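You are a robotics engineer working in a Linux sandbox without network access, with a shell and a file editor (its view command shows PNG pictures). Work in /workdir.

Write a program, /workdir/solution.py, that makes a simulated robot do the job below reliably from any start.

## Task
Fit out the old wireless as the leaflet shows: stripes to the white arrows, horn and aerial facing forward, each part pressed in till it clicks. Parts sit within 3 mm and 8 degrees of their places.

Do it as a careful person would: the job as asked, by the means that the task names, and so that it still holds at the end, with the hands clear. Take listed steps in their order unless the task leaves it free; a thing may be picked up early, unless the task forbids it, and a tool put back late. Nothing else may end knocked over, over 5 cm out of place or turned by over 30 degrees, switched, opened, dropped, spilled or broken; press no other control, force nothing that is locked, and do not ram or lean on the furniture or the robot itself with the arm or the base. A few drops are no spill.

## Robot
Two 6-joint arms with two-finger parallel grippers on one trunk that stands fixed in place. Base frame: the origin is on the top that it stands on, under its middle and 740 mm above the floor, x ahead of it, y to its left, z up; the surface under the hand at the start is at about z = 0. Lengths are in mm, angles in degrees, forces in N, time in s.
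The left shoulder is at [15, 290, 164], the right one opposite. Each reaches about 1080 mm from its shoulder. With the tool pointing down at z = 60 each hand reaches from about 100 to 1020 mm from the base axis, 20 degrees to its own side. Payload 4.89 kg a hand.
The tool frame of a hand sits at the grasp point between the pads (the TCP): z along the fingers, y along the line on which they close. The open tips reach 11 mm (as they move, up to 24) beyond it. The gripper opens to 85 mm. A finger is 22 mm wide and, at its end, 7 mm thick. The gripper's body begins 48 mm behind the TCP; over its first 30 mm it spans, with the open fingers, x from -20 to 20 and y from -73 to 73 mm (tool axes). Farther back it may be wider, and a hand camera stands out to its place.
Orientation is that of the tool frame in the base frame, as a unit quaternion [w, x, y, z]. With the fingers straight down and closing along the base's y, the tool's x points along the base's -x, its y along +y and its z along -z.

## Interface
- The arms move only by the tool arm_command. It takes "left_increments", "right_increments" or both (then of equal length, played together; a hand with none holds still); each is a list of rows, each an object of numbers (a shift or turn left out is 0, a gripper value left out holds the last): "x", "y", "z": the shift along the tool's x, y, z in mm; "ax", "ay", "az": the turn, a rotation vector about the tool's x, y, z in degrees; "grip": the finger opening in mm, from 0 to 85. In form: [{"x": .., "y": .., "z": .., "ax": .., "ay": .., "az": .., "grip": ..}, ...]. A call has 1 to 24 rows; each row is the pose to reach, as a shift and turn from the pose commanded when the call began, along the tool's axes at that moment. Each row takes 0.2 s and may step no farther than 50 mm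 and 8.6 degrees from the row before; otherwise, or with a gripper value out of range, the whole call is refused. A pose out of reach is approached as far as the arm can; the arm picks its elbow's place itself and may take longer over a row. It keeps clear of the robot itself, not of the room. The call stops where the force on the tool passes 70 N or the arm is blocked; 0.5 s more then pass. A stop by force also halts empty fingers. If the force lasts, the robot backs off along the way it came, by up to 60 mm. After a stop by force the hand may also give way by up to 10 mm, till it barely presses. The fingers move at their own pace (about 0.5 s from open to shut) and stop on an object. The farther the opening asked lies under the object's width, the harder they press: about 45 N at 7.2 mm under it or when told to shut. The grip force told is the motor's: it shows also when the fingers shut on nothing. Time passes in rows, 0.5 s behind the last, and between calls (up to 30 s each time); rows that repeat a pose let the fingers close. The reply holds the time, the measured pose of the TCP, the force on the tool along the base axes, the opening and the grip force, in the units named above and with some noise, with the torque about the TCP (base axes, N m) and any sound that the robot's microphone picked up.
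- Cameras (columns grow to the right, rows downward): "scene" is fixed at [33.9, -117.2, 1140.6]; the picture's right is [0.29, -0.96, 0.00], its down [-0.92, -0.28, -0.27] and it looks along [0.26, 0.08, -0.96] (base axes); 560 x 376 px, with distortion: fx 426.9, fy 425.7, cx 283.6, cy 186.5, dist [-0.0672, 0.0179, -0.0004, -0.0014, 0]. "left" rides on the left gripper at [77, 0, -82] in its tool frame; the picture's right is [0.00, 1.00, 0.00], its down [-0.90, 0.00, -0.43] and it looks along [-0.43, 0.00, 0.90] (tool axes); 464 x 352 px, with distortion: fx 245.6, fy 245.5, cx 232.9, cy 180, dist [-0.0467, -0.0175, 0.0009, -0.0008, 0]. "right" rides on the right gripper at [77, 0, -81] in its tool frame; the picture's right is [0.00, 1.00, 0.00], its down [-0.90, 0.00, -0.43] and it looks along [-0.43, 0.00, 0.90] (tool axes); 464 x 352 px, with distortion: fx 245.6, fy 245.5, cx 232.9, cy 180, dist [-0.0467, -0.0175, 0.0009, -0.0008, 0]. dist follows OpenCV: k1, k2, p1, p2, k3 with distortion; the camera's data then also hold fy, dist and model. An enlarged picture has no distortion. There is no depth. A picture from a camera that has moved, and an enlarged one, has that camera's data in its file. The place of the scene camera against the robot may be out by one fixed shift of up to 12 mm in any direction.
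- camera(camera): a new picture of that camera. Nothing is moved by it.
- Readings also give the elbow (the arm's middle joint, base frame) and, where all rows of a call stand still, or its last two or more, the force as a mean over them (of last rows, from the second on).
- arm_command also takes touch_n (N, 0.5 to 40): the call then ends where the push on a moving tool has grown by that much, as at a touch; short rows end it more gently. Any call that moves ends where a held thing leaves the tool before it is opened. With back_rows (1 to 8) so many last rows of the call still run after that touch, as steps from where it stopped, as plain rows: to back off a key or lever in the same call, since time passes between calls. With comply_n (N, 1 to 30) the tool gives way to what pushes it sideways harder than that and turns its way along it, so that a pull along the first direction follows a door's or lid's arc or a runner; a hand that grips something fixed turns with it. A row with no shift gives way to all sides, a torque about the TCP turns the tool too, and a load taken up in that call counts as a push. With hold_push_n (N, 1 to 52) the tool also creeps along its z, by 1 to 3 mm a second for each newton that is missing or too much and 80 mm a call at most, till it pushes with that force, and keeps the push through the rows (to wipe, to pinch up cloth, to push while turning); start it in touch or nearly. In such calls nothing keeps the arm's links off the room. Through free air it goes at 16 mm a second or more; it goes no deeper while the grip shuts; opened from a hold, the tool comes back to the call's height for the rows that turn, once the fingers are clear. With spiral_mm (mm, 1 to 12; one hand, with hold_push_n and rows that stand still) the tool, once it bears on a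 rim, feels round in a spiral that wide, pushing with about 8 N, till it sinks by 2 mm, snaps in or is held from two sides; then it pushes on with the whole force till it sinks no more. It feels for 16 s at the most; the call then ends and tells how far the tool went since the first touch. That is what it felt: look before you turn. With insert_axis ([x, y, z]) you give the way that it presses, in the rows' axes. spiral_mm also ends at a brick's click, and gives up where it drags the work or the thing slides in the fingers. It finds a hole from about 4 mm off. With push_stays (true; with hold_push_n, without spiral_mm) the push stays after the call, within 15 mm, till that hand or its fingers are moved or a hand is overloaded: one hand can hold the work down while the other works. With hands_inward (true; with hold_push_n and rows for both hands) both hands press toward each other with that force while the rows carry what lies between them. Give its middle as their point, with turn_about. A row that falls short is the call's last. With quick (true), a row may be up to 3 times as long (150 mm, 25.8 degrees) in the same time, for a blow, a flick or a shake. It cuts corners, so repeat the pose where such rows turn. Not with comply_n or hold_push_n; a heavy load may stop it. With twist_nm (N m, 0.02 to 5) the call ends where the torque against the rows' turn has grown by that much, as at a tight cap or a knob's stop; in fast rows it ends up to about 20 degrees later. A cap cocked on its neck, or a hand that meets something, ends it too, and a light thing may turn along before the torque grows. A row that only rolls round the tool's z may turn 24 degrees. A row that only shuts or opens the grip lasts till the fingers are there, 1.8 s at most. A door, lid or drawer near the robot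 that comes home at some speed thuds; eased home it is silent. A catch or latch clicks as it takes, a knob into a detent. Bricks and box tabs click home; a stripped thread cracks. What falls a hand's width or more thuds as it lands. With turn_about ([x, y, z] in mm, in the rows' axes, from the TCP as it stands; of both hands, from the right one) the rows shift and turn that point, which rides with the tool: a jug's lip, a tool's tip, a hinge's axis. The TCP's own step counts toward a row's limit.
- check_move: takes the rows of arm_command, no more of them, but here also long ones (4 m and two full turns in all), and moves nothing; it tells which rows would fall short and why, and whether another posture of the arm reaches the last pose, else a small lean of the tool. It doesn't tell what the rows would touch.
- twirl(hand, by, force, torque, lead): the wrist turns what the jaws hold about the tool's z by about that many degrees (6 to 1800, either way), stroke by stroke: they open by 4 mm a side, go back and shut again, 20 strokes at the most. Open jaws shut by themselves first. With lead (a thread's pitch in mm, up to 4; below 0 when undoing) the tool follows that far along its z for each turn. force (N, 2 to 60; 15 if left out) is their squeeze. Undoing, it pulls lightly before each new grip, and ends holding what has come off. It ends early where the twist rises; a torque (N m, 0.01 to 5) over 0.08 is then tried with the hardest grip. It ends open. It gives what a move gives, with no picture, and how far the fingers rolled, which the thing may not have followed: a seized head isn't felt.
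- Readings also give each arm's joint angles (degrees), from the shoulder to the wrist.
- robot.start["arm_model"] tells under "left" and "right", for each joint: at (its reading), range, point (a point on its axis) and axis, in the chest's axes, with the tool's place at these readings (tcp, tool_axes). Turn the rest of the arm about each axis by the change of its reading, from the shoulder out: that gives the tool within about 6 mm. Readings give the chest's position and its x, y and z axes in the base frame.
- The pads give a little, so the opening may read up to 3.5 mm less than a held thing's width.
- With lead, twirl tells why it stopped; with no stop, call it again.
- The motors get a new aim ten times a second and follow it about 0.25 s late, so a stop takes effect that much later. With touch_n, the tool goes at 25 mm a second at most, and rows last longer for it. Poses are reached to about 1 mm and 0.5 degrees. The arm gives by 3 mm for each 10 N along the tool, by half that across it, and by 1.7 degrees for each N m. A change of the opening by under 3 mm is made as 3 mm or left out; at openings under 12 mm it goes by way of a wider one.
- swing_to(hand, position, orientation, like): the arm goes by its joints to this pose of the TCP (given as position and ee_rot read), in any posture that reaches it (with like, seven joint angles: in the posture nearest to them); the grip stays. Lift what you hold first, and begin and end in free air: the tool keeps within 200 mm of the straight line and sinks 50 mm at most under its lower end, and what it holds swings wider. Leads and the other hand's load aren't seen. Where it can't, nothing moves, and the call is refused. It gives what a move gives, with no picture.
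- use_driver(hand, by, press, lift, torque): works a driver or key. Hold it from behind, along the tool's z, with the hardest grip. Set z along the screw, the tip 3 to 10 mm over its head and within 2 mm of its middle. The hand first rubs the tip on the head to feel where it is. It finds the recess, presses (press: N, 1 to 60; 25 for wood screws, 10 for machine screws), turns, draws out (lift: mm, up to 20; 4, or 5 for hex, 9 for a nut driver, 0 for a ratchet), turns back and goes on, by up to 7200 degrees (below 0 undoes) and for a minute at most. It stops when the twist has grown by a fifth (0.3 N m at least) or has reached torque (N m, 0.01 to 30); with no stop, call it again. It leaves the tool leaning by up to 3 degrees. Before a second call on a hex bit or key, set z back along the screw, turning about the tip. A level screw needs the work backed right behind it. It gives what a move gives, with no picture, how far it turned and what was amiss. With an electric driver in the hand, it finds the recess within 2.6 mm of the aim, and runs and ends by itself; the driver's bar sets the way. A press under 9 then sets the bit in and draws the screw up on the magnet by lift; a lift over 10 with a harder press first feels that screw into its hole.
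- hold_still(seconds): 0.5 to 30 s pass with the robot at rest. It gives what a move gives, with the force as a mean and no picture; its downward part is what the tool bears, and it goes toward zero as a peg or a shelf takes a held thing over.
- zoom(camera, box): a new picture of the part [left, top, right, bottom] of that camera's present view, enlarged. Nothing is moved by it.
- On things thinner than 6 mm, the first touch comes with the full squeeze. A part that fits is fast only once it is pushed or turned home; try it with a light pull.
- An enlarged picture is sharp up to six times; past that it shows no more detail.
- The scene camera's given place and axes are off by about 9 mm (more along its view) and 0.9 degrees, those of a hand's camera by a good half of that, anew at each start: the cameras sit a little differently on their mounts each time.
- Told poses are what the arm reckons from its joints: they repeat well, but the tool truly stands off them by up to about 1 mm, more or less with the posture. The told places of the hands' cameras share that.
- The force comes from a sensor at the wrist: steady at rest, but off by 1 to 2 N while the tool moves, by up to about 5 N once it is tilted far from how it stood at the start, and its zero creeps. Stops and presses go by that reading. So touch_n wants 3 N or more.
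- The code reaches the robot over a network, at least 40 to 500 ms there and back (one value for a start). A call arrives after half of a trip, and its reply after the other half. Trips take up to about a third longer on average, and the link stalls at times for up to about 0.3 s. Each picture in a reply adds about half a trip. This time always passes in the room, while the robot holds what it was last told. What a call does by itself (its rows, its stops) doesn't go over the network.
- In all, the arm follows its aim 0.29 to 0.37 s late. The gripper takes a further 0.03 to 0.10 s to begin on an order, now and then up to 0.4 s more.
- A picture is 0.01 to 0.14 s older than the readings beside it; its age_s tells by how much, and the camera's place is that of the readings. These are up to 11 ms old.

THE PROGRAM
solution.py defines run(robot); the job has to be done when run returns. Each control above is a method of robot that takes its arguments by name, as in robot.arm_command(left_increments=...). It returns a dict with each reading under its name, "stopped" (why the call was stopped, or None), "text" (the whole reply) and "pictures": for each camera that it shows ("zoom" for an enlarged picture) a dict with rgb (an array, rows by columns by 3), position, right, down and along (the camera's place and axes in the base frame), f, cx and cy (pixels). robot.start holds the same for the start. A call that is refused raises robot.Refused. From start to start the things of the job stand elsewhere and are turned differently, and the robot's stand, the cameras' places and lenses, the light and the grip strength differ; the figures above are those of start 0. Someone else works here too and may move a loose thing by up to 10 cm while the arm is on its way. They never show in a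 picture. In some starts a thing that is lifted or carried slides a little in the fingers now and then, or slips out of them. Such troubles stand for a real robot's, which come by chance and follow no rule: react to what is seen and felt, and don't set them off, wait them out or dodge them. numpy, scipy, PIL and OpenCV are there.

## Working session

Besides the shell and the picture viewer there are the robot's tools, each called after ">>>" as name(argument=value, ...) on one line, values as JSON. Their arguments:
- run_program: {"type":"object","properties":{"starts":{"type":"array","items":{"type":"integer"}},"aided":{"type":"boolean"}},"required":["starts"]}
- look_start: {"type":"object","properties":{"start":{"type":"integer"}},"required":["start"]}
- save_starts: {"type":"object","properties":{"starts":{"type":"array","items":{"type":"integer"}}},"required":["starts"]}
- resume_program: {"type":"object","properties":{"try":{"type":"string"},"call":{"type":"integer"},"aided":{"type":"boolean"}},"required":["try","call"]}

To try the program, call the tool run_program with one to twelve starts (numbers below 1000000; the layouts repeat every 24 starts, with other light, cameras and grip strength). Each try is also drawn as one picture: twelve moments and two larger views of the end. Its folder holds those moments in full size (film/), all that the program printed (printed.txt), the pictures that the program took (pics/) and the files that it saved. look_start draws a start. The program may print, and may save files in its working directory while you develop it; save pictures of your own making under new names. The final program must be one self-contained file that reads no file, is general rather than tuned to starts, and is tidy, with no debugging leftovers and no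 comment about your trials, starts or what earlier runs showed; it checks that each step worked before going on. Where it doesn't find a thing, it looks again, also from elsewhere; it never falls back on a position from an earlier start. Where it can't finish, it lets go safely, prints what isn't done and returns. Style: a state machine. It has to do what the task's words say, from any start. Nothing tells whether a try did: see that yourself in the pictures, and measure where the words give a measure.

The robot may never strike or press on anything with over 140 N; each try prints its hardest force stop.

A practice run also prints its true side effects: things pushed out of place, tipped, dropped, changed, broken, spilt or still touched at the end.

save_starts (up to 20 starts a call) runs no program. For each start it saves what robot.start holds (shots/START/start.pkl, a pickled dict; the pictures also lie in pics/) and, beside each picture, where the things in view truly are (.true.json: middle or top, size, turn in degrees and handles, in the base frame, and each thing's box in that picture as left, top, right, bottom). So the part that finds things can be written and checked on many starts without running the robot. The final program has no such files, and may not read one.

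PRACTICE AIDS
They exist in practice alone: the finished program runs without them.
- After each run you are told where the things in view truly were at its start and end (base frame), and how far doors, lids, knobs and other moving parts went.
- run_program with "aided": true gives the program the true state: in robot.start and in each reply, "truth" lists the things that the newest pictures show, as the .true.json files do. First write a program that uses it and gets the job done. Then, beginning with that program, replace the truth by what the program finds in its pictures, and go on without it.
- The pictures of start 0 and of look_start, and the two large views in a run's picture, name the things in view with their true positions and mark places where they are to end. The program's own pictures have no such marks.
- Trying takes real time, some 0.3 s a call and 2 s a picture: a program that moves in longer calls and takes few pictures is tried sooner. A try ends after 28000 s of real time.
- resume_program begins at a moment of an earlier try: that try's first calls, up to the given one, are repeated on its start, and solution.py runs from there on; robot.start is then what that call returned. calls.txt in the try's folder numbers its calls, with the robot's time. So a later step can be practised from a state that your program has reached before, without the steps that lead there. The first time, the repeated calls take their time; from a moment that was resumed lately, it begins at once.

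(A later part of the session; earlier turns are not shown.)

```bash
cd /workdir; cat src/a_geom.py src/b_shape.py src/c_models.py src/c_parts.py
```

```text
from functools import cached_property

import cv2
import numpy as np
from scipy import ndimage
from scipy.optimize import least_squares
from scipy.sparse.csgraph import dijkstra
from scipy.spatial import ConvexHull
from scipy.spatial.transform import Rotation

# ---------------------------------------------------------------- poses (4 x 4, mm)

X, Y, Z = np.eye(3)


def pose(rot=None, at=(0, 0, 0)):
    t = np.eye(4)
    if rot is not None:
        t[:3, :3] = rot
    t[:3, 3] = at
    return t


def shift(x=0.0, y=0.0, z=0.0):
    return pose(at=(x, y, z))


def turn(axis, degrees):
    return pose(Rotation.from_rotvec(np.radians(degrees) * np.asarray(axis, float)).as_matrix())


def inv(t):
    back = np.zeros_like(t)
    back[..., :3, :3] = np.swapaxes(t[..., :3, :3], -1, -2)
    back[..., :3, 3:] = -back[..., :3, :3] @ t[..., :3, 3:]
    back[..., 3, 3] = 1
    return back


def nudge(v):
    """The pose for a shift v[:3] and a rotation vector v[3:6] in radians."""
    return pose(Rotation.from_rotvec(v[3:6]).as_matrix(), v[:3])


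def apply(t, points):
    return np.asarray(points, float) @ t[:3, :3].T + t[:3, 3]


def unit(v):
    v = np.asarray(v, float)
    return v / np.maximum(np.linalg.norm(v, axis=-1, keepdims=True), 1e-9)


def frame(z, y_hint, at=(0, 0, 0)):
    """The pose with this z axis whose y axis lies nearest to the hint."""
    z = unit(z)
    x = np.cross(y_hint, z)
    if np.linalg.norm(x) < 1e-6:
        x = np.cross(np.roll(z, 1) * (1, -1, 2), z)
    x = unit(x)
    return pose(np.column_stack([x, np.cross(z, x), z]), at)


def angle(a, b):
    return np.degrees(np.arccos(np.clip((unit(a) * unit(b)).sum(-1), -1, 1)))


def gap(a, b):
    """Distance and angle between two poses."""
    cos = ((a[..., :3, :3] * b[..., :3, :3]).sum((-1, -2)) - 1) / 2
    return np.linalg.norm(a[..., :3, 3] - b[..., :3, 3], axis=-1), np.degrees(np.arccos(np.clip(cos, -1, 1)))


def blend(a, b, share):
    d = inv(a) @ b
    return a @ nudge(np.r_[d[:3, 3], Rotation.from_matrix(d[:3, :3]).as_rotvec()] * share)


def heading(v):
    return np.degrees(np.arctan2(v[1], v[0]))


def wrap(degrees, period=360.0):
    return (degrees + period / 2) % period - period / 2


def slant(bearing, lean):
    """Unit vectors that lean from the vertical toward a bearing."""
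    bearing, lean = np.broadcast_arrays(np.radians(bearing), np.radians(lean))
    return np.stack([np.cos(bearing) * np.sin(lean), np.sin(bearing) * np.sin(lean), np.cos(lean)], -1)


# ---------------------------------------------------------------- shapes

def lathe(colour, profile, at=np.eye(4), sides=28):
    """A turned piece from (radius, height) pairs, as a colour and a stack of rings."""
    a = np.arange(sides) * 2 * np.pi / sides
    return colour, apply(at, [np.column_stack([r * np.cos(a), r * np.sin(a), 0 * a + z]) for r, z in profile])


def rod(colour, radius, low, high, at=np.eye(4), sides=28):
    return lathe(colour, [(0, low), (radius, low), (radius, high), (0, high)], at, sides)


def block(colour, xs, ys, zs, at=np.eye(4)):
    square = np.array([(xs[0], ys[0]), (xs[1], ys[0]), (xs[1], ys[1]), (xs[0], ys[1])], float)
    middle = np.tile(square.mean(0), (4, 1))
    rings = [np.c_[xy, np.full(4, z)] for xy, z in ((middle, zs[0]), (square, zs[0]), (square, zs[1]), (middle, zs[1]))]
    return colour, apply(at, rings)


def tube(colour, path, sides=20):
    """A bent pipe through (y, z, radius) stations in the plane x = 0."""
    path = np.array(path, float)
    centres = np.c_[np.zeros(len(path)), path[:, :2]]
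    ways = np.gradient(centres, axis=0)
    return colour, np.array([lathe(colour, [(r, 0)], frame(w, np.cross(w, X), c), sides)[1][0]
                             for c, w, r in zip(centres, ways, path[:, 2])])


class Shape:
    """A rigid thing: its edges and skin for matching pictures, and a distance field.

    The last few pieces, as many as unseen, only take up room."""

    def __init__(self, pieces, cell=1.0, unseen=0):
        self.pieces, self.cell, self._field = pieces, cell, None
        edges, skin = [], []
        for colour, rings in pieces[:len(pieces) - unseen]:
            edges += self._edges(COLOURS.index(colour), rings)
            skin.append(self._skin(COLOURS.index(colour), rings))
        self.edge_at, self.edge_way, self.edge_faces, self.edge_sides, self.edge_colour = \
            (np.concatenate(column) for column in zip(*edges))
        self.edge_sharp = (self.edge_faces[:, 0] * self.edge_faces[:, 1]).sum(1) < 0.6
        self.skin_at, self.skin_normal, self.skin_area, self.skin_colour = \
            (np.concatenate(column) for column in zip(*skin))
        corners = np.concatenate([rings.reshape(-1, 3) for _, rings in pieces])
        self.low, self.high = corners.min(0), corners.max(0)
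        self.middle = (self.low + self.high) / 2
        self.reach = np.linalg.norm(corners - self.middle, axis=1).max()
        self.corners = corners[ConvexHull(corners).vertices]

    @staticmethod
    def _faces(rings):
        after = np.roll(rings, -1, 1)
        normals = np.cross(after[1:] - rings[:-1], rings[1:] - after[:-1])
        return after, normals / 2, (rings[1:] + rings[:-1] + after[1:] + after[:-1]) / 4

    def _edges(self, colour, rings):
        after, normals, centres = self._faces(rings)
        normals, found = unit(normals), []
        along = (rings[:-1], rings[1:], normals, np.roll(normals, 1, 1), centres, np.roll(centres, 1, 1))
        around = (rings[1:-1], after[1:-1], normals[:-1], normals[1:], centres[:-1], centres[1:])
        for group in (along, around):
            a, b, n1, n2, c1, c2 = (v.reshape(-1, 3) for v in group)
            count = np.ceil(np.linalg.norm(b - a, axis=1) / 2.5).astype(int) * ((n1 * n2).sum(1) < 0.9999)
            i = np.repeat(np.arange(len(a)), count)
            share = (np.arange(len(i)) - np.repeat(np.cumsum(count) - count, count) + 0.5) / count[i]
            sides = np.stack([c1, c2], 1) - ((a + b) / 2)[:, None]
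            found.append((a[i] + (b - a)[i] * share[:, None], (b - a)[i] / count[i, None],
                          np.stack([n1, n2], 1)[i], unit(sides)[i], np.full(len(i), colour)))
        return found

    def _skin(self, colour, rings):
        after, normals, _ = self._faces(rings)
        a, b, c, d, normals = (v.reshape(-1, 3) for v in (rings[:-1], after[:-1], rings[1:], after[1:], normals))
        area = np.linalg.norm(normals, axis=1)
        count = int(np.clip(area.sum() / 12, 12, 1500))
        steps = (np.arange(count) + 0.5)[:, None]
        i = np.searchsorted(np.cumsum(area), steps[:, 0] * area.sum() / count)
        u, v = steps * 0.7549 % 1, steps * 0.5698 % 1
        points = (a[i] * (1 - u) + b[i] * u) * (1 - v) + (c[i] * (1 - u) + d[i] * u) * v
        return points, unit(normals[i]), np.full(count, area.sum() / count), np.full(count, colour)

    def _build_field(self):
        self.origin = self.low - 12 * self.cell
        inside = np.zeros(np.ceil((self.high - self.low) / self.cell).astype(int) + 25, bool)
        for _, rings in self.pieces:
            for pair in zip(rings[:-1], rings[1:]):
                points = np.concatenate(pair)
                if np.linalg.svd(points - points.mean(0))[1][2] < 0.01:
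                    continue
                planes = np.unique(ConvexHull(points).equations.round(4), axis=0)
                box = tuple(slice(int(a), int(b) + 2) for a, b in
                            zip(*((np.array([points.min(0), points.max(0)]) - self.origin) / self.cell)))
                cells = np.moveaxis(np.mgrid[box], 0, -1) * self.cell + self.origin
                inside[box] |= (cells @ planes[:, :3].T + planes[:, 3]).max(-1) <= 0.01
        field = np.where(inside, 0.5 - ndimage.distance_transform_edt(inside), ndimage.distance_transform_edt(~inside) - 0.5)
        self._field = (field * self.cell).astype(np.float32)

    def distance(self, points):
        """Signed distance from points in the shape's own frame to its skin."""
        if self._field is None:
            self._build_field()
        cells = (points - self.origin) / self.cell
        near = np.clip(np.rint(cells), 0, np.array(self._field.shape) - 1).astype(int)
        beyond = np.maximum(np.abs(cells - near) - 0.5, 0)
        beyond = np.sqrt((beyond * beyond).sum(-1)) * self.cell
        value = self._field[near[..., 0], near[..., 1], near[..., 2]]
        return np.where(beyond > 0, np.hypot(value, beyond + 0.5 * np.minimum(beyond, 24 * self.cell)), value)

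    def hides(self, place, points, eye, depth=0.9):
        """Which points (base frame) this shape, standing at place, hides from the eye."""
        back = inv(place)
        points, eye = apply(back, points), apply(back, eye)
        rays = unit(eye - points)
        nearest = ((self.middle - points) * rays).sum(1)
        miss = np.linalg.norm(points + rays * nearest[:, None] - self.middle, axis=1)
        half = np.sqrt(np.maximum(self.reach ** 2 - miss ** 2, 0))
        run, end = np.maximum(nearest - half, 1.0), np.minimum(nearest + half, np.linalg.norm(eye - points, axis=1) - 25)
        hidden, live = np.zeros(len(points), bool), np.flatnonzero((half > 0) & (run < end))
        while len(live):
            clear = self.distance(points[live] + rays[live] * run[live, None])
            hidden[live] = clear < -depth * self.cell
            run[live] += np.maximum(clear, 2.0 * self.cell)
            live = live[~hidden[live] & (run[live] < end[live])]
        return hidden

    @cached_property
    def looks(self):
        """A few skin points of each colour, and the area that each shows toward each of many directions."""
        groups = [np.flatnonzero(self.skin_colour == colour) for colour in np.unique(self.skin_colour)]
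        picks = [group[np.linspace(0, len(group) - 1, min(len(group), 70)).astype(int)] for group in groups]
        areas = np.concatenate([np.full(len(pick), self.skin_area[group].sum() / len(pick)) for pick, group in zip(picks, groups)])
        i, k = np.concatenate(picks), np.arange(150)
        sights = slant(137.5 * k, np.degrees(np.arccos(1 - (k + 0.5) / 75)))
        weights = [areas * np.maximum(self.skin_normal[i] @ s, 0) ** 2 * ~self.hides(np.eye(4), self.skin_at[i], self.middle + 400 * s) for s in sights]
        return self.skin_at[i], self.skin_colour[i], np.cumsum([0] + [len(pick) for pick in picks[:-1]]), sights, np.array(weights)

    def gap(self, place, balls):
        """The least gap between this shape at place and each of a stack of ball sets."""
        local = apply(inv(place), balls[..., :3])
        outside = np.maximum(np.abs(local - self.middle) - (self.high - self.low) / 2, 0)
        gaps = np.sqrt((outside * outside).sum(-1)) - balls[..., 3]
        near = gaps < 30
        if near.any():
            gaps[near] = np.maximum(self.distance(local[near]) - balls[..., 3][near], np.where(outside[near].any(-1), gaps[near], -99))
        return gaps.min(-1)

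    def balls(self, count=150, radius=2.0):
        points = np.concatenate([self.skin_at[::max(1, len(self.skin_at) // count)], self.corners[::3]])
        return np.c_[points, np.full(len(points), radius)]


# ---------------------------------------------------------------- the things of the job
# A part's frame has its origin at the foot, z up as it is fitted and its front (the stripe) toward -y.
# The set's frame lies in its top, x along it and the front toward -y.

# For each material: log red/green, log green/blue and log brightness, their spreads, and how common it is.
PALETTE = {"other": (0.1, 0.1, 4.8, 0.45, 0.45, 0.6, 6), "brown": (0.24, 0.14, 4.42, 0.075, 0.07, 0.22, 3),
           "blue": (-0.32, -0.55, 4.9, 0.10, 0.11, 0.3, 1), "red": (0.72, 0.04, 4.62, 0.17, 0.11, 0.25, 2),
           "yellow": (0.11, 0.88, 5.02, 0.06, 0.14, 0.2, 1), "green": (-0.5, 0.31, 4.78, 0.11, 0.09, 0.25, 1),
           "brass": (0.21, 0.70, 4.72, 0.09, 0.20, 0.33, 2), "black": (0.0, 0.0, 4.3, 0.055, 0.06, 0.27, 8),
           "cream": (-0.03, 0.08, 5.37, 0.055, 0.05, 0.16, 4), "steel": (0.0, 0.0, 4.98, 0.07, 0.08, 0.32, 5),
           "wood": (0.1, 0.21, 5.15, 0.05, 0.05, 0.25, 6), "board": (0.03, 0.16, 5.13, 0.045, 0.045, 0.22, 12),
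           "table": (0.32, 0.38, 4.78, 0.06, 0.085, 0.28, 20)}
COLOURS = list(PALETTE)
SET_TOP = 72.0


def valve_shape(bulb):
    return Shape([lathe("brown", [(0, 11), (12.2, 11), (13, 12), (13, 37), (11.9, 37.01)]),
                  lathe(bulb, [(11.9, 37), (14.3, 49), (16.8, 61), (17.4, 70), (15.5, 80), (10, 87.5), (2.5, 90.5), (1.3, 95), (0, 95)]),
                  rod("other", 8.5, 0, 11, sides=12)], unseen=1)


def coil_shape(colour, radius):
    ring = lathe(colour, [(12.3, -7.6), (radius, -7.6), (radius, 7.6), (12.3, 7.6), (12.3, -7.6)], shift(z=25 + radius) @ turn(X, 90))
    pins = [rod("steel", 2, 0, 12, shift(x), 10) for x in (-9.5, 9.5)]
    return Shape([ring, block("brown", (-16, 16), (-8, 8), (12, 26)), *pins])


def knob_shape(radius):
    top = 0.8 * radius
    body = lathe("cream", [(0, 0), (radius, 0), (radius, 3), (top + 0.6, 3.5), (top, 22), (0, 22)])
    return Shape([body, block("red", (-1.3, 1.3), (-top + 0.3, 0), (22, 22.3))])


def horn_shape():
    neck = [(0, 44, 5), (9.5, 62.5, 6.5), (28, 80.5, 8.6), (37.5, 100, 10.2), (34, 116, 11.8), (22, 122.5, 13)]
    bell = [(13.3, 0), (16.9, 15), (22.6, 28), (30.3, 38), (42, 45), (30, 38.01)]
    return Shape([rod("steel", 4, 0, 20, sides=16), lathe("black", [(0, 20), (16, 20), (16, 42.5), (14.5, 44), (0, 44)]),
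                  tube("brass", neck), lathe("brass", bell, shift(0, 22, 122.5) @ turn(X, 84.5))])


def aerial_shape():
    return Shape([rod("steel", 4, 0, 20, sides=16), lathe("cream", [(0, 20), (11, 20), (11, 48.5), (9.5, 50), (0, 50)]),
                  block("wood", (-4, 4), (-4, 4), (50, 188)), block("wood", (-48, 48), (-4, 4), (136, 144)),
                  *[block("red", (-26, 26), (-5, 5), (19.5, 32), shift(z=140) @ turn(Y, a)) for a in (45, 135, 225, 315)]])


def set_shape():
    cups = [lathe("other", [(17, 0), (17, 14), (13.7, 14), (13.7, 0)], shift(x, 58)) for x in (-78, -26, 26, 78)]
    posts = [rod("other", 11, 0, 22, shift(x, 58)) for x in (-137.5, 137.5)]
    spindles = [rod("other", 3, 0, 12, shift(x, -58), 10) for x in (-100, 0, 100)]
    return Shape([block("other", (-162, 162), (-91, 91), (-SET_TOP, 0)),
                  block("other", (-168, 168), (-97, 97), (-SET_TOP, -60)), *cups, *posts, *spindles], 1.5)


def board_shape(blocks):
    return Shape([block("board", (-115, 115), (-140, 140), (0, 12))]
                 + [block("wood", (x - a, x + a), (y - b, y + b), (12, top)) for x, y, a, b, top in blocks], 1.0)


def leaflet_shape(half_width):
    """The room that the sloping leaflet takes up at the table's far side."""
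    return Shape([block("other", (0, 312), (-half_width, half_width), (-160, 0), shift(492) @ turn(Y, -60.5))], 5.0)


def set_marks():
    """The flat marks on the set's top: x, y, half length, half width, angle."""
    marks = [(x, 35.25, 3.4, 3.2, 0) for x in (-78, -26, 26, 78)]
    for x, r in ((-100, 20), (0, 26), (100, 20)):
        marks += [(x + r * np.sin(np.radians(a)), r * np.cos(np.radians(a)) - 58, 2.4, 0.7, 90 - a) for a in np.linspace(-135, 135, 11)]
        marks.append((x, -60.65 - r, 3.4, 3.2, 0))
    for x in (-90, 0, 90):
        marks += [(x, y, 21.3, 2.2, 0) for y in (-11.5, 11.5)] + [(x + side, 0, 4.2, 4.2, 0) for side in (-9.5, 9.5)]
    return np.array(marks, float)


MARKS = set_marks()


class Thing:
    """Something on the table. It is looked for by its key, a patch of one colour (colour, middle, radius),
    and rests with one of the directions ups of its own frame pointing up."""

    def __init__(self, name, shape, place=None, key=None, ups=(Z,)):
        self.name, self.shape, self.place, self.key, self.ups = name, shape, place, key, ups
        self.holes = []

    @property
    def middle(self):
        return apply(self.place, self.shape.middle)


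class Site:
    """Where a part may be gripped: across its axis if it is round, else along it; a firm site can press the part home."""

    def __init__(self, at, axis, width, round=True, firm=True, cost=0.0):
        self.at, self.axis, self.width, self.round, self.firm, self.cost = np.array(at, float), unit(axis), width, round, firm, cost


class Part(Thing):
    """A part with its seats in the set's frame, the length of its way into them and its grip sites."""

    def __init__(self, kind, name, shape, key, ups, seats, plunge, sites):
        super().__init__(name, shape, None, key, ups)
        self.kind, self.seats, self.plunge, self.sites = kind, seats, plunge, sites
        self.balls, self.seat = shape.balls(), None


def list_parts():
    """The parts in the leaflet's order."""
    def valve(name, shape, key, xs):
        sites = [Site((0, 0, 68), Z, 34.6), Site((0, 0, 24), Z, 26, firm=False)]
        return Part("valve", name, shape, key, (X, Z), [shift(x, 58, -11) for x in xs], 25, sites)

    def coil(colour, radius, x):
        centre = (0, 0, 25 + radius)
        sites = [Site(centre, Y, 15.2, round=False), Site(centre, Y, 2 * radius, cost=0.3)]
        return Part("coil", colour + " coil", coil_shape(colour, radius), (colour, centre, 0.8 * radius), (Y, Z, X),
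                    [shift(x, 0, -12) @ turn(Z, a) for a in (0, 180)], 12, sites)

    def knob(name, radius, xs):
        return Part("knob", name, knob_shape(radius), ("red", (0, -0.4 * radius, 22), 4), (Z, *slant(range(0, 360, 60), 28)),
                    [shift(x, -58, 0.5) for x in xs], 11.5, [Site((0, 0, 14), Z, 1.62 * radius)])

    chrome = valve_shape("steel")
    horn_sites = [Site((0, 0, 32), Z, 32), Site((0, 30, 84), (0, 0.55, 0.83), 18, firm=False), Site((0, 37, 104), Z, 21, firm=False)]
    aerial_sites = [Site((0, 0, 170), Y, 8, round=False), Site((0, 0, 36), Z, 22, cost=0.5)]
    return [*(valve("radio valve", chrome, ("brown", (0, 0, 24), 11), (-26, -78, 26)) for _ in range(3)),
            valve("output valve", valve_shape("blue"), ("blue", (0, 0, 66), 15), (78,)),
            coil("red", 24, -90), coil("yellow", 28, 0), coil("green", 32, 90),
            knob("large knob", 22, (0,)), knob("small knob", 16, (-100, 100)), knob("small knob", 16, (-100, 100)),
            Part("horn", "horn", horn_shape(), ("black", (0, 0, 32), 13), (Y, X, -X, Z, X + Y, Y - X), [shift(-137.5, 58, 2)], 20, horn_sites),
            Part("aerial", "aerial", aerial_shape(), ("red", (0, 0, 140), 36), (Z, Y),
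                 [shift(137.5, 58, 2) @ turn(Z, a) for a in (0, 180)], 20, aerial_sites)]


def list_boards():
    """The two boards, each with the holes (kind of part, place of its foot) in which parts may stand."""
    valves = Thing("valve board", board_shape([(0, 25, 65, 20, 26), (0, 100, 65, 20, 26), (50, -85, 20, 20, 36)]))
    valves.holes = [("valve", (x, y, 15.5)) for x in (-40, 40) for y in (25, 100)] + [("horn", (50, -85, 16))]
    coils = Thing("coil board", board_shape([(0, 0, 115, 14, 26), (0, 100, 20, 20, 36)]))
    coils.holes = [("coil", (x, 0, 14)) for x in (-75, 0, 75)] + [("aerial", (0, 100, 16))]
    return [valves, coils]
```

```bash
cd /workdir; cat src/d_view.py src/e_fit.py src/e_find.py
```

```text
# ---------------------------------------------------------------- pictures

class View:
    """A hand camera's picture, free of distortion, with the camera's corrected place."""

    def __init__(self, picture, hand, robot):
        self.hand, self.robot = hand, robot
        self.rgb, self.f = picture["rgb"], float(picture["f"])
        self.centre = np.array([picture["cx"], picture["cy"]]) - 0.5
        if picture.get("dist") is not None:
            lens = np.array([[self.f, 0, self.centre[0]], [0, picture["fy"], self.centre[1]], [0, 0, 1]])
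            self.rgb = cv2.undistort(self.rgb, lens, np.asarray(picture["dist"], float))
        self.told = frame(picture["along"], picture["down"], picture["position"])
        self.set_mount(hand.mount)
        self.size = np.array(self.rgb.shape[1::-1])
        self.tone = np.log(cv2.GaussianBlur(self.rgb * hand.gains, (0, 0), 0.7) + 24)

    def set_mount(self, mount):
        self.place = self.told @ mount
        self.eye = self.place[:3, 3]

    @cached_property
    def odds(self):
        """For each pixel, the chance that it shows each material."""
        red, green, blue = np.moveaxis(self.tone, -1, 0)
        odds = np.empty(red.shape + (len(PALETTE),), np.float32)
        for k, (u0, w0, b0, du, dw, db, common) in enumerate(PALETTE.values()):
            b = ((red + green + blue) / 3 - b0) / db
            u, w = (red - green - u0) / du + 0.5 * b, (green - blue - w0) / dw + 0.4 * b
            odds[..., k] = common / (du * dw * db) * (1 + (b * b + 1.3 * u * u + 1.8 * (w - 0.6 * u) ** 2) / 6) ** -4.5
        odds /= odds.sum(-1, keepdims=True)
        # Thin red lines on a pale ground blur into it, and show only against their surroundings.
        ground = cv2.morphologyEx(self.tone, cv2.MORPH_CLOSE, np.ones((9, 9)))
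        dip = ground - self.tone
        streak = np.clip((dip[..., 1] - dip[..., 0] - 0.08) / 0.14, 0, 1) * (dip[..., 2] < 1.25 * dip[..., 1]) * (ground[..., 0] - ground[..., 1] < 0.14)
        odds[..., COLOURS.index("red")] = np.maximum(odds[..., COLOURS.index("red")], streak)
        return odds

    @cached_property
    def open(self):
        """Which pixels the robot leaves free."""
        mask = np.ones(self.rgb.shape[:2], np.uint8)
        for ball in self.robot[self.depth(self.robot[:, :3]) > self.robot[:, 3] + 12]:
            cv2.circle(mask, np.int32(self.pixels(ball[:3])).tolist(), int(ball[3] * self.f / self.depth(ball[:3])), 0, -1)
        return mask

    def at(self, pixels):
        cells = np.clip(np.rint(pixels), 0, self.size - 1).astype(int)
        return cells[..., 1], cells[..., 0]

    def share(self, pixels, colours):
        return np.where(colours > 0, self.odds[(*self.at(pixels), colours)], 0.4)

    def depth(self, points):
        return (points - self.eye) @ self.place[:3, 2]

    def pixels(self, points):
        local = (points - self.eye) @ self.place[:3, :3]
        return local[..., :2] / np.maximum(local[..., 2:], 1.0) * self.f + self.centre

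    def rays(self, pixels):
        flat = (np.asarray(pixels, float) - self.centre) / self.f
        return unit(flat @ self.place[:3, :2].T + self.place[:3, 2])

    def on_level(self, pixels, z):
        rays = self.rays(pixels)
        return self.eye + rays * (z - self.eye[2]) / np.minimum(rays[..., 2:], -0.02)

    def shows(self, pixels, rim=2):
        return ((pixels >= rim) & (pixels <= self.size - 1 - rim)).all(-1)


def sample(image, pixels):
    """Values of an image at a grid (rows, columns, 2) of sub-pixel places."""
    pixels = np.asarray(pixels, np.float32)
    if not pixels.size:
        return np.zeros(pixels.shape[:-1] + image.shape[2:], image.dtype)
    return cv2.remap(image, pixels[..., 0], pixels[..., 1], cv2.INTER_LINEAR, borderMode=cv2.BORDER_REPLICATE)


def behind_balls(balls, points, eye):
    """Which points lie behind any of these balls as seen from the eye."""
    centres, rays = balls[:, :3] - eye, points - eye
    lengths = np.linalg.norm(rays, axis=1, keepdims=True)
    along = (rays / lengths) @ centres.T
    return (((centres * centres).sum(1) - along ** 2 < balls[:, 3] ** 2) & (along > balls[:, 3] + 10) & (along < lengths)).any(1)


def unhidden(view, points, blockers):
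    free = view.shows(view.pixels(points)) & ~behind_balls(view.robot, points, view.eye)
    for shape, place in blockers:
        free[free] = ~shape.hides(place, points[free], view.eye)
    return free


def outline(view, shape, place, blockers=()):
    """The shape's visible edge points, with outward normals in the picture, lengths, colours and kinds."""
    eye = apply(inv(place), view.eye)
    facing = np.einsum("nki,ni->nk", shape.edge_faces, unit(eye - shape.edge_at))
    rim = (facing > 0).sum(1) == 1
    i = np.flatnonzero(rim | (shape.edge_sharp & (facing > 0.12).all(1)))
    points = apply(place, shape.edge_at[i])
    free = unhidden(view, points, [(shape, place), *blockers])
    i, points = i[free], points[free]
    pixels = view.pixels(points)
    way = view.pixels(points + shape.edge_way[i] @ place[:3, :3].T) - pixels
    normals = unit(way[:, ::-1] * (1, -1))
    inner = view.pixels(points + shape.edge_sides[i, facing[i].argmax(1)] @ place[:3, :3].T) - pixels
    normals *= np.where((inner * normals).sum(1) > 0, -1, 1)[:, None]
    return points, normals, np.linalg.norm(way, axis=1) * view.depth(points) / view.f, shape.edge_colour[i], rim[i]


# ---------------------------------------------------------------- fitting a shape to pictures

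STEPS = np.linspace(-1, 1, 41)


def edge_profiles(view, shape, place, blockers, reach):
    """Along a line across each visible edge point: how much each step looks like that edge."""
    points, normals, lengths, colours, rim = outline(view, shape, place, blockers)
    scale = view.f / view.depth(points)
    pixels = view.pixels(points)[:, None] + normals[:, None] * (scale[:, None] * STEPS * reach)[..., None]
    across = normals[:, None] * np.maximum(0.8, scale * reach / 30)[:, None, None]
    contrast, askew = (np.linalg.norm(sample(view.tone, pixels + d) - sample(view.tone, pixels - d), axis=-1) for d in (across, across[..., ::-1] * (1, -1)))
    contrast = np.maximum(contrast - 0.8 * askew, 0)
    strength = contrast ** 2 / (contrast + 0.12)
    depth = normals[:, None] * np.maximum(2.2, scale * 0.3 * reach)[:, None, None]
    inner, outer = (view.share(pixels + side * depth, colours[:, None]) for side in (-1, 1))
    like = np.minimum(strength, 0.35) ** 2 * strength * np.where(rim[:, None], (0.05 + inner) * (1.15 - outer), 1.0)
    like = like / (like.max(1, keepdims=True, initial=0) + 1e-5)
    # A mirror shows its surroundings at its rim, so only a slender piece of one has a sure outline.
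    local = apply(inv(place), points)
    mirror = (colours == COLOURS.index("steel")) & (np.hypot(local[:, 0], local[:, 1]) > 10.5)
    lengths = lengths * np.where(mirror, 0.04, np.where(rim, 1.0, 0.6))
    outward = unit(np.cross(view.rays(view.pixels(points)), np.cross(normals @ view.place[:3, :2].T, view.place[:3, 2])))
    outward *= np.sign(((outward @ view.place[:3, :2]) * normals).sum(1))[:, None]
    return points, outward, lengths, like, strength


def fit(shape, place, views, blockers=(), reaches=(6, 3, 1.5), sway=(30, 30, 30, 30, 30, 30), about=None, anchor=None, wobbles=None):
    """The place at which the shape's edges lie on those in the views, and the share of them that does.

    It may differ from the anchor by about sway (mm and degrees, in the frame about); each view may be off by its wobble."""
    anchor = place if anchor is None else anchor
    about = anchor @ shift(*shape.middle) if about is None else about
    wobbles = np.full(len(views), 0.7) if wobbles is None else np.asarray(wobbles, float)
    prior = 1 / np.r_[np.array(sway) * np.r_[1, 1, 1, np.radians([1, 1, 1])], np.repeat(wobbles, 3)] ** 2
    offsets = np.zeros((len(views), 3))
    for reach in reaches:
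        rows, likes, weights = [], [], []
        for k, view in enumerate(views):
            points, outward, lengths, like, _ = edge_profiles(view, shape, shift(*offsets[k]) @ place, blockers, reach)
            local, row = outward @ about[:3, :3], np.zeros((len(points), len(prior)))
            row[:, :6] = np.c_[local, np.cross(apply(inv(about), points), local)]
            row[:, 6 + 3 * k:9 + 3 * k] = outward
            rows.append(row), likes.append(like), weights.append(lengths)
        rows, likes, weights = map(np.concatenate, (rows, likes, weights))
        so_far = inv(about) @ place @ inv(anchor) @ about
        so_far = np.r_[so_far[:3, 3], Rotation.from_matrix(so_far[:3, :3]).as_rotvec(), offsets.ravel()]
        x = np.zeros(len(prior))
        for spread in np.geomspace(0.7, 0.18, 10) * reach:
            odds = likes * np.exp(-0.5 * ((STEPS * reach - (rows @ x)[:, None]) / spread) ** 2)
            total = odds.sum(1) + 1e-9
            trust = weights * total / (total + 0.3) / (12 * (0.1 + spread ** 2))
            x = np.linalg.solve(rows.T @ (rows * trust[:, None]) + np.diag(prior), rows.T @ (trust * (odds @ STEPS) * reach / total) - prior * so_far)
        place, offsets = about @ nudge(x) @ inv(about) @ place, offsets + x[6:].reshape(-1, 3)
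    return place, support(shape, [shift(*offset) @ place for offset in offsets], views, blockers)


def support(shape, places, views, blockers=()):
    """The share of the shape's visible edges that the views bear out."""
    found, whole = 0.0, 40.0
    for view, place in zip(views, places):
        _, _, lengths, like, strength = edge_profiles(view, shape, place, blockers, 3.0)
        near = np.abs(STEPS) * 3 < 0.4 + 0.6 * view.depth(apply(place, shape.middle)) / view.f
        found += lengths @ (np.sqrt(like) * np.minimum(strength / 0.06, 1))[:, near].max(1, initial=0)
        whole += lengths.sum()
    return found / whole


# ---------------------------------------------------------------- finding things

def gather(views, grid, response):
    """The mean, over the views that see each grid point, of a response computed from each view."""
    total, count = np.zeros(grid.shape[:-1], np.float32), np.full(grid.shape[:-1], 0.5, np.float32)
    for view in views:
        pixels = view.pixels(grid)
        seen = view.shows(pixels)
        cells = view.at(pixels[seen])
        total[seen] += response(view)[cells] * view.open[cells]
        count[seen] += view.open[cells]
    return total / count


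def spot_keys(views, key, low, high):
    """Points within a box where the views agree on a patch of the key's colour and size, best first."""
    colour, _, radius = key
    step = 3.0 if radius < 8 else 5.0
    grid = np.stack([level_grid(low, high, z, step) for z in np.arange(low[2], high[2], 2 * step)]).astype(np.float32)

    def response(view):
        size, odds = radius * view.f / (view.eye[2] - 40), np.ascontiguousarray(view.odds[..., COLOURS.index(colour)])
        return cv2.GaussianBlur(odds, (0, 0), 0.6 * size) - (2.5 if radius < 8 else 0.8) * cv2.blur(odds, (int(6 * size) | 1,) * 2)

    score = gather(views, grid, response)
    peaks = (score == ndimage.maximum_filter(score, (7, *[int(2.2 * max(radius, 8) / step) | 1] * 2))) & (score > 0.04)
    return grid[peaks][np.argsort(-score[peaks])].astype(float)


def cover(shape, places, views):
    """For each of a stack of places, how well the views show each of the shape's colours there, from 0 to 1."""
    points, colours, firsts, sights, weights = shape.looks
    points = np.float32(points @ places[:, :3, :3].transpose(0, 2, 1) + places[:, None, :3, 3])
    found, whole = 0.0, 1e-6
    for view in views:
        pixels = view.pixels(points)
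        weight = weights[(np.einsum("nji,nj->ni", places[:, :3, :3], view.eye - points[:, 0]) @ sights.T).argmax(1)]
        seen = view.shows(pixels) * view.open[view.at(pixels)]
        found += np.add.reduceat(weight * np.where(seen, np.minimum(view.share(pixels, colours) / 0.6, 1), 0.25), firsts, 1)
        whole += np.add.reduceat(weight, firsts, 1)
    say = np.sqrt(whole)
    return np.exp((say * np.log(found / whole + 0.08)).sum(1) / say.sum(1)) - 0.08 - np.maximum(-points[..., 2].min(1) - 3, 0) / 30


def improve(thing, places, views, dice, spreads):
    """Random search from a stack of places for the best cover; gives the better ones with their scores."""
    _, key_at, radius = thing.key
    places = places @ shift(*key_at)
    for spread in spreads:
        jitter = dice.normal(0, spread, (len(places), 12, 6)) * ([0.35 * radius + 2] * 3 + [0.14] * 3)
        jitter[:, 0] = 0
        tries = np.repeat(places[:, None], 12, 1)
        tries[..., :3, :3] = Rotation.from_rotvec(jitter[..., 3:].reshape(-1, 3)).as_matrix().reshape(-1, 12, 3, 3) @ tries[..., :3, :3]
        tries[..., :3, 3] += jitter[..., :3]
        scores = cover(thing.shape, tries.reshape(-1, 4, 4) @ shift(*-np.array(key_at)), views).reshape(-1, 12)
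        best = np.argsort(-scores.max(1))[:10]
        places, scores = tries[best, scores[best].argmax(1)], scores[best].max(1)
    return places @ shift(*-np.array(key_at)), scores


def showing(views, point, count=4):
    """The views that show a point best."""
    def rating(view):
        pixel = view.pixels(point)
        return np.minimum(pixel, view.size - pixel).min() * max(view.depth(point), 0) / view.f * view.open[view.at(pixel)]

    return [view for view in sorted(views, key=rating, reverse=True)[:count] if rating(view) > 3]


def match(part, place, views, blockers, reaches, **options):
    """Fits a part to the views; gives its place and how sure that is, from 0 to 1."""
    options.setdefault("sway", (12, 12, 12, 15, 15, 0.01 if part.kind == "valve" else 15))
    place, edges = fit(part.shape, place, views, blockers, reaches, **options)
    return place, edges * np.sqrt(max(agreement(part.shape, place, views, blockers), 0))


def agreement(shape, place, views, blockers):
    """How well the views show each of the shape's colours where it faces them; the worst colour counts most."""
    points, normals = apply(place, shape.skin_at), shape.skin_normal @ place[:3, :3].T
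    found, whole = np.zeros(len(COLOURS)), np.zeros(len(COLOURS))
    for view in views:
        facing = (unit(view.eye - points) * normals).sum(1)
        i = np.flatnonzero(facing > 0.3)
        i = i[unhidden(view, points[i], [(shape, place), *blockers])]
        weight, share = facing[i] ** 3 * shape.skin_area[i], view.share(view.pixels(points[i]), shape.skin_colour[i])
        found += np.bincount(shape.skin_colour[i], weight * np.minimum(share / 0.4, 1), len(COLOURS))
        whole += np.bincount(shape.skin_colour[i], weight, len(COLOURS))
    weight = np.minimum(whole, 40 * len(views))
    return np.exp(weight @ np.log(found / (whole + 1e-6) + 0.02) / weight.sum()) if weight.sum() else 0.0


def search(part, views, world, low=(110, -570), high=(720, 590), top=60.0):
    """The likely places of a part like this one in a region, with how sure each is, best first."""
    others, yaws = world.standing([part]), np.array([turn(Z, yaw) for yaw in range(0, 360, 15)])
    turns = np.concatenate([yaws @ inv(frame(up, X + 2 * Y + 3 * Z)) for up in part.ups]) @ shift(*-np.array(part.key[1]))
    spots = spot_keys(views, part.key, (*low, 12), (*high, top + part.shape.reach))
    for shape, place in others:
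        spots = spots[shape.distance(apply(inv(place), spots)) > -2]
    leads = []
    for spot in spots[:30]:
        near, places = showing(views, spot), shift(*spot) @ turns
        if near:
            places, scores = improve(part, places[np.argsort(-cover(part.shape, places, near))[:20]], near, world.dice, (1.0,))
            leads.append((scores[0] + 0.2 * (len(leads) < 3), places, near))
    starts = []
    for _, places, near in sorted(leads, key=lambda lead: -lead[0])[:9]:
        places, scores = improve(part, places, near, world.dice, (0.8, 0.5, 0.3, 0.15))
        starts.append((near, [p for k, p in enumerate(places) if scores[k] > max(0.15, scores[0] - 0.15) and (gap(places[:k], p)[1] > 30).all()][:3]))
    for board in world.things:
        for kind, foot in board.holes if board.place is not None else ():
            places = board.place @ shift(*foot) @ (yaws[:1] if kind in ("coil", "valve") else yaws)
            near = showing(views, apply(places[0], part.shape.middle))
            if kind == part.kind and near and ((places[0, :2, 3] > low) & (places[0, :2, 3] < high)).all():
                starts.append((near, places[np.argsort(-cover(part.shape, places, near))[:2]]))
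    found = [max((match(part, p, near, others, (6, 3.5, 2.5)) for p in places), key=lambda f: f[1]) for near, places in starts if len(places)]
    return sorted(found, key=lambda f: -f[1])


def search_boards(views, boards, world):
    """Places the boards where the views show their pale rectangles."""
    grid = level_grid((0, -700), (640, 700), 12, 5.0)
    pale = gather(views, grid, lambda view: view.odds[..., [COLOURS.index(c) for c in ("board", "wood", "cream")]].sum(-1)) * (grid[..., 0] < 540)
    cells, scores = level_grid((-200, -200), (201, 201), 0, 5.0), []
    for yaw in range(0, 180, 4):
        beyond = (np.abs(apply(turn(Z, -yaw), cells))[..., :2] - (115, 140)).max(-1)
        scores.append(cv2.filter2D(pale, -1, np.float32((beyond < 0) - 1.5 * ((beyond > 0) & (beyond < 18))), borderType=cv2.BORDER_CONSTANT))
    scores, fits = np.array(scores), []
    for _ in boards:
        k, row, column = np.unravel_index(scores.argmax(), scores.shape)
        at = grid[row, column] * (1, 1, 0)
        scores[:, np.linalg.norm(grid - at, axis=-1) < 230] = -np.inf
        near = [view for view in views if view.shows(view.pixels(at), -150)]
        fits.append([max((fit(board.shape, shift(*at) @ turn(Z, 4 * k + half), near, world.standing(boards), (14, 7, 3), (30, 30, 0.1, 0.02, 0.02, 10))
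                          for half in (0, 180)), key=lambda f: f[1]) for board in boards])
    if fits[0][0][1] + fits[1][1][1] < fits[0][1][1] + fits[1][0][1]:
        fits.reverse()
    for k, board in enumerate(boards):
        board.place = fits[k][k][0] if fits[k][k][1] > 0.3 else None
```

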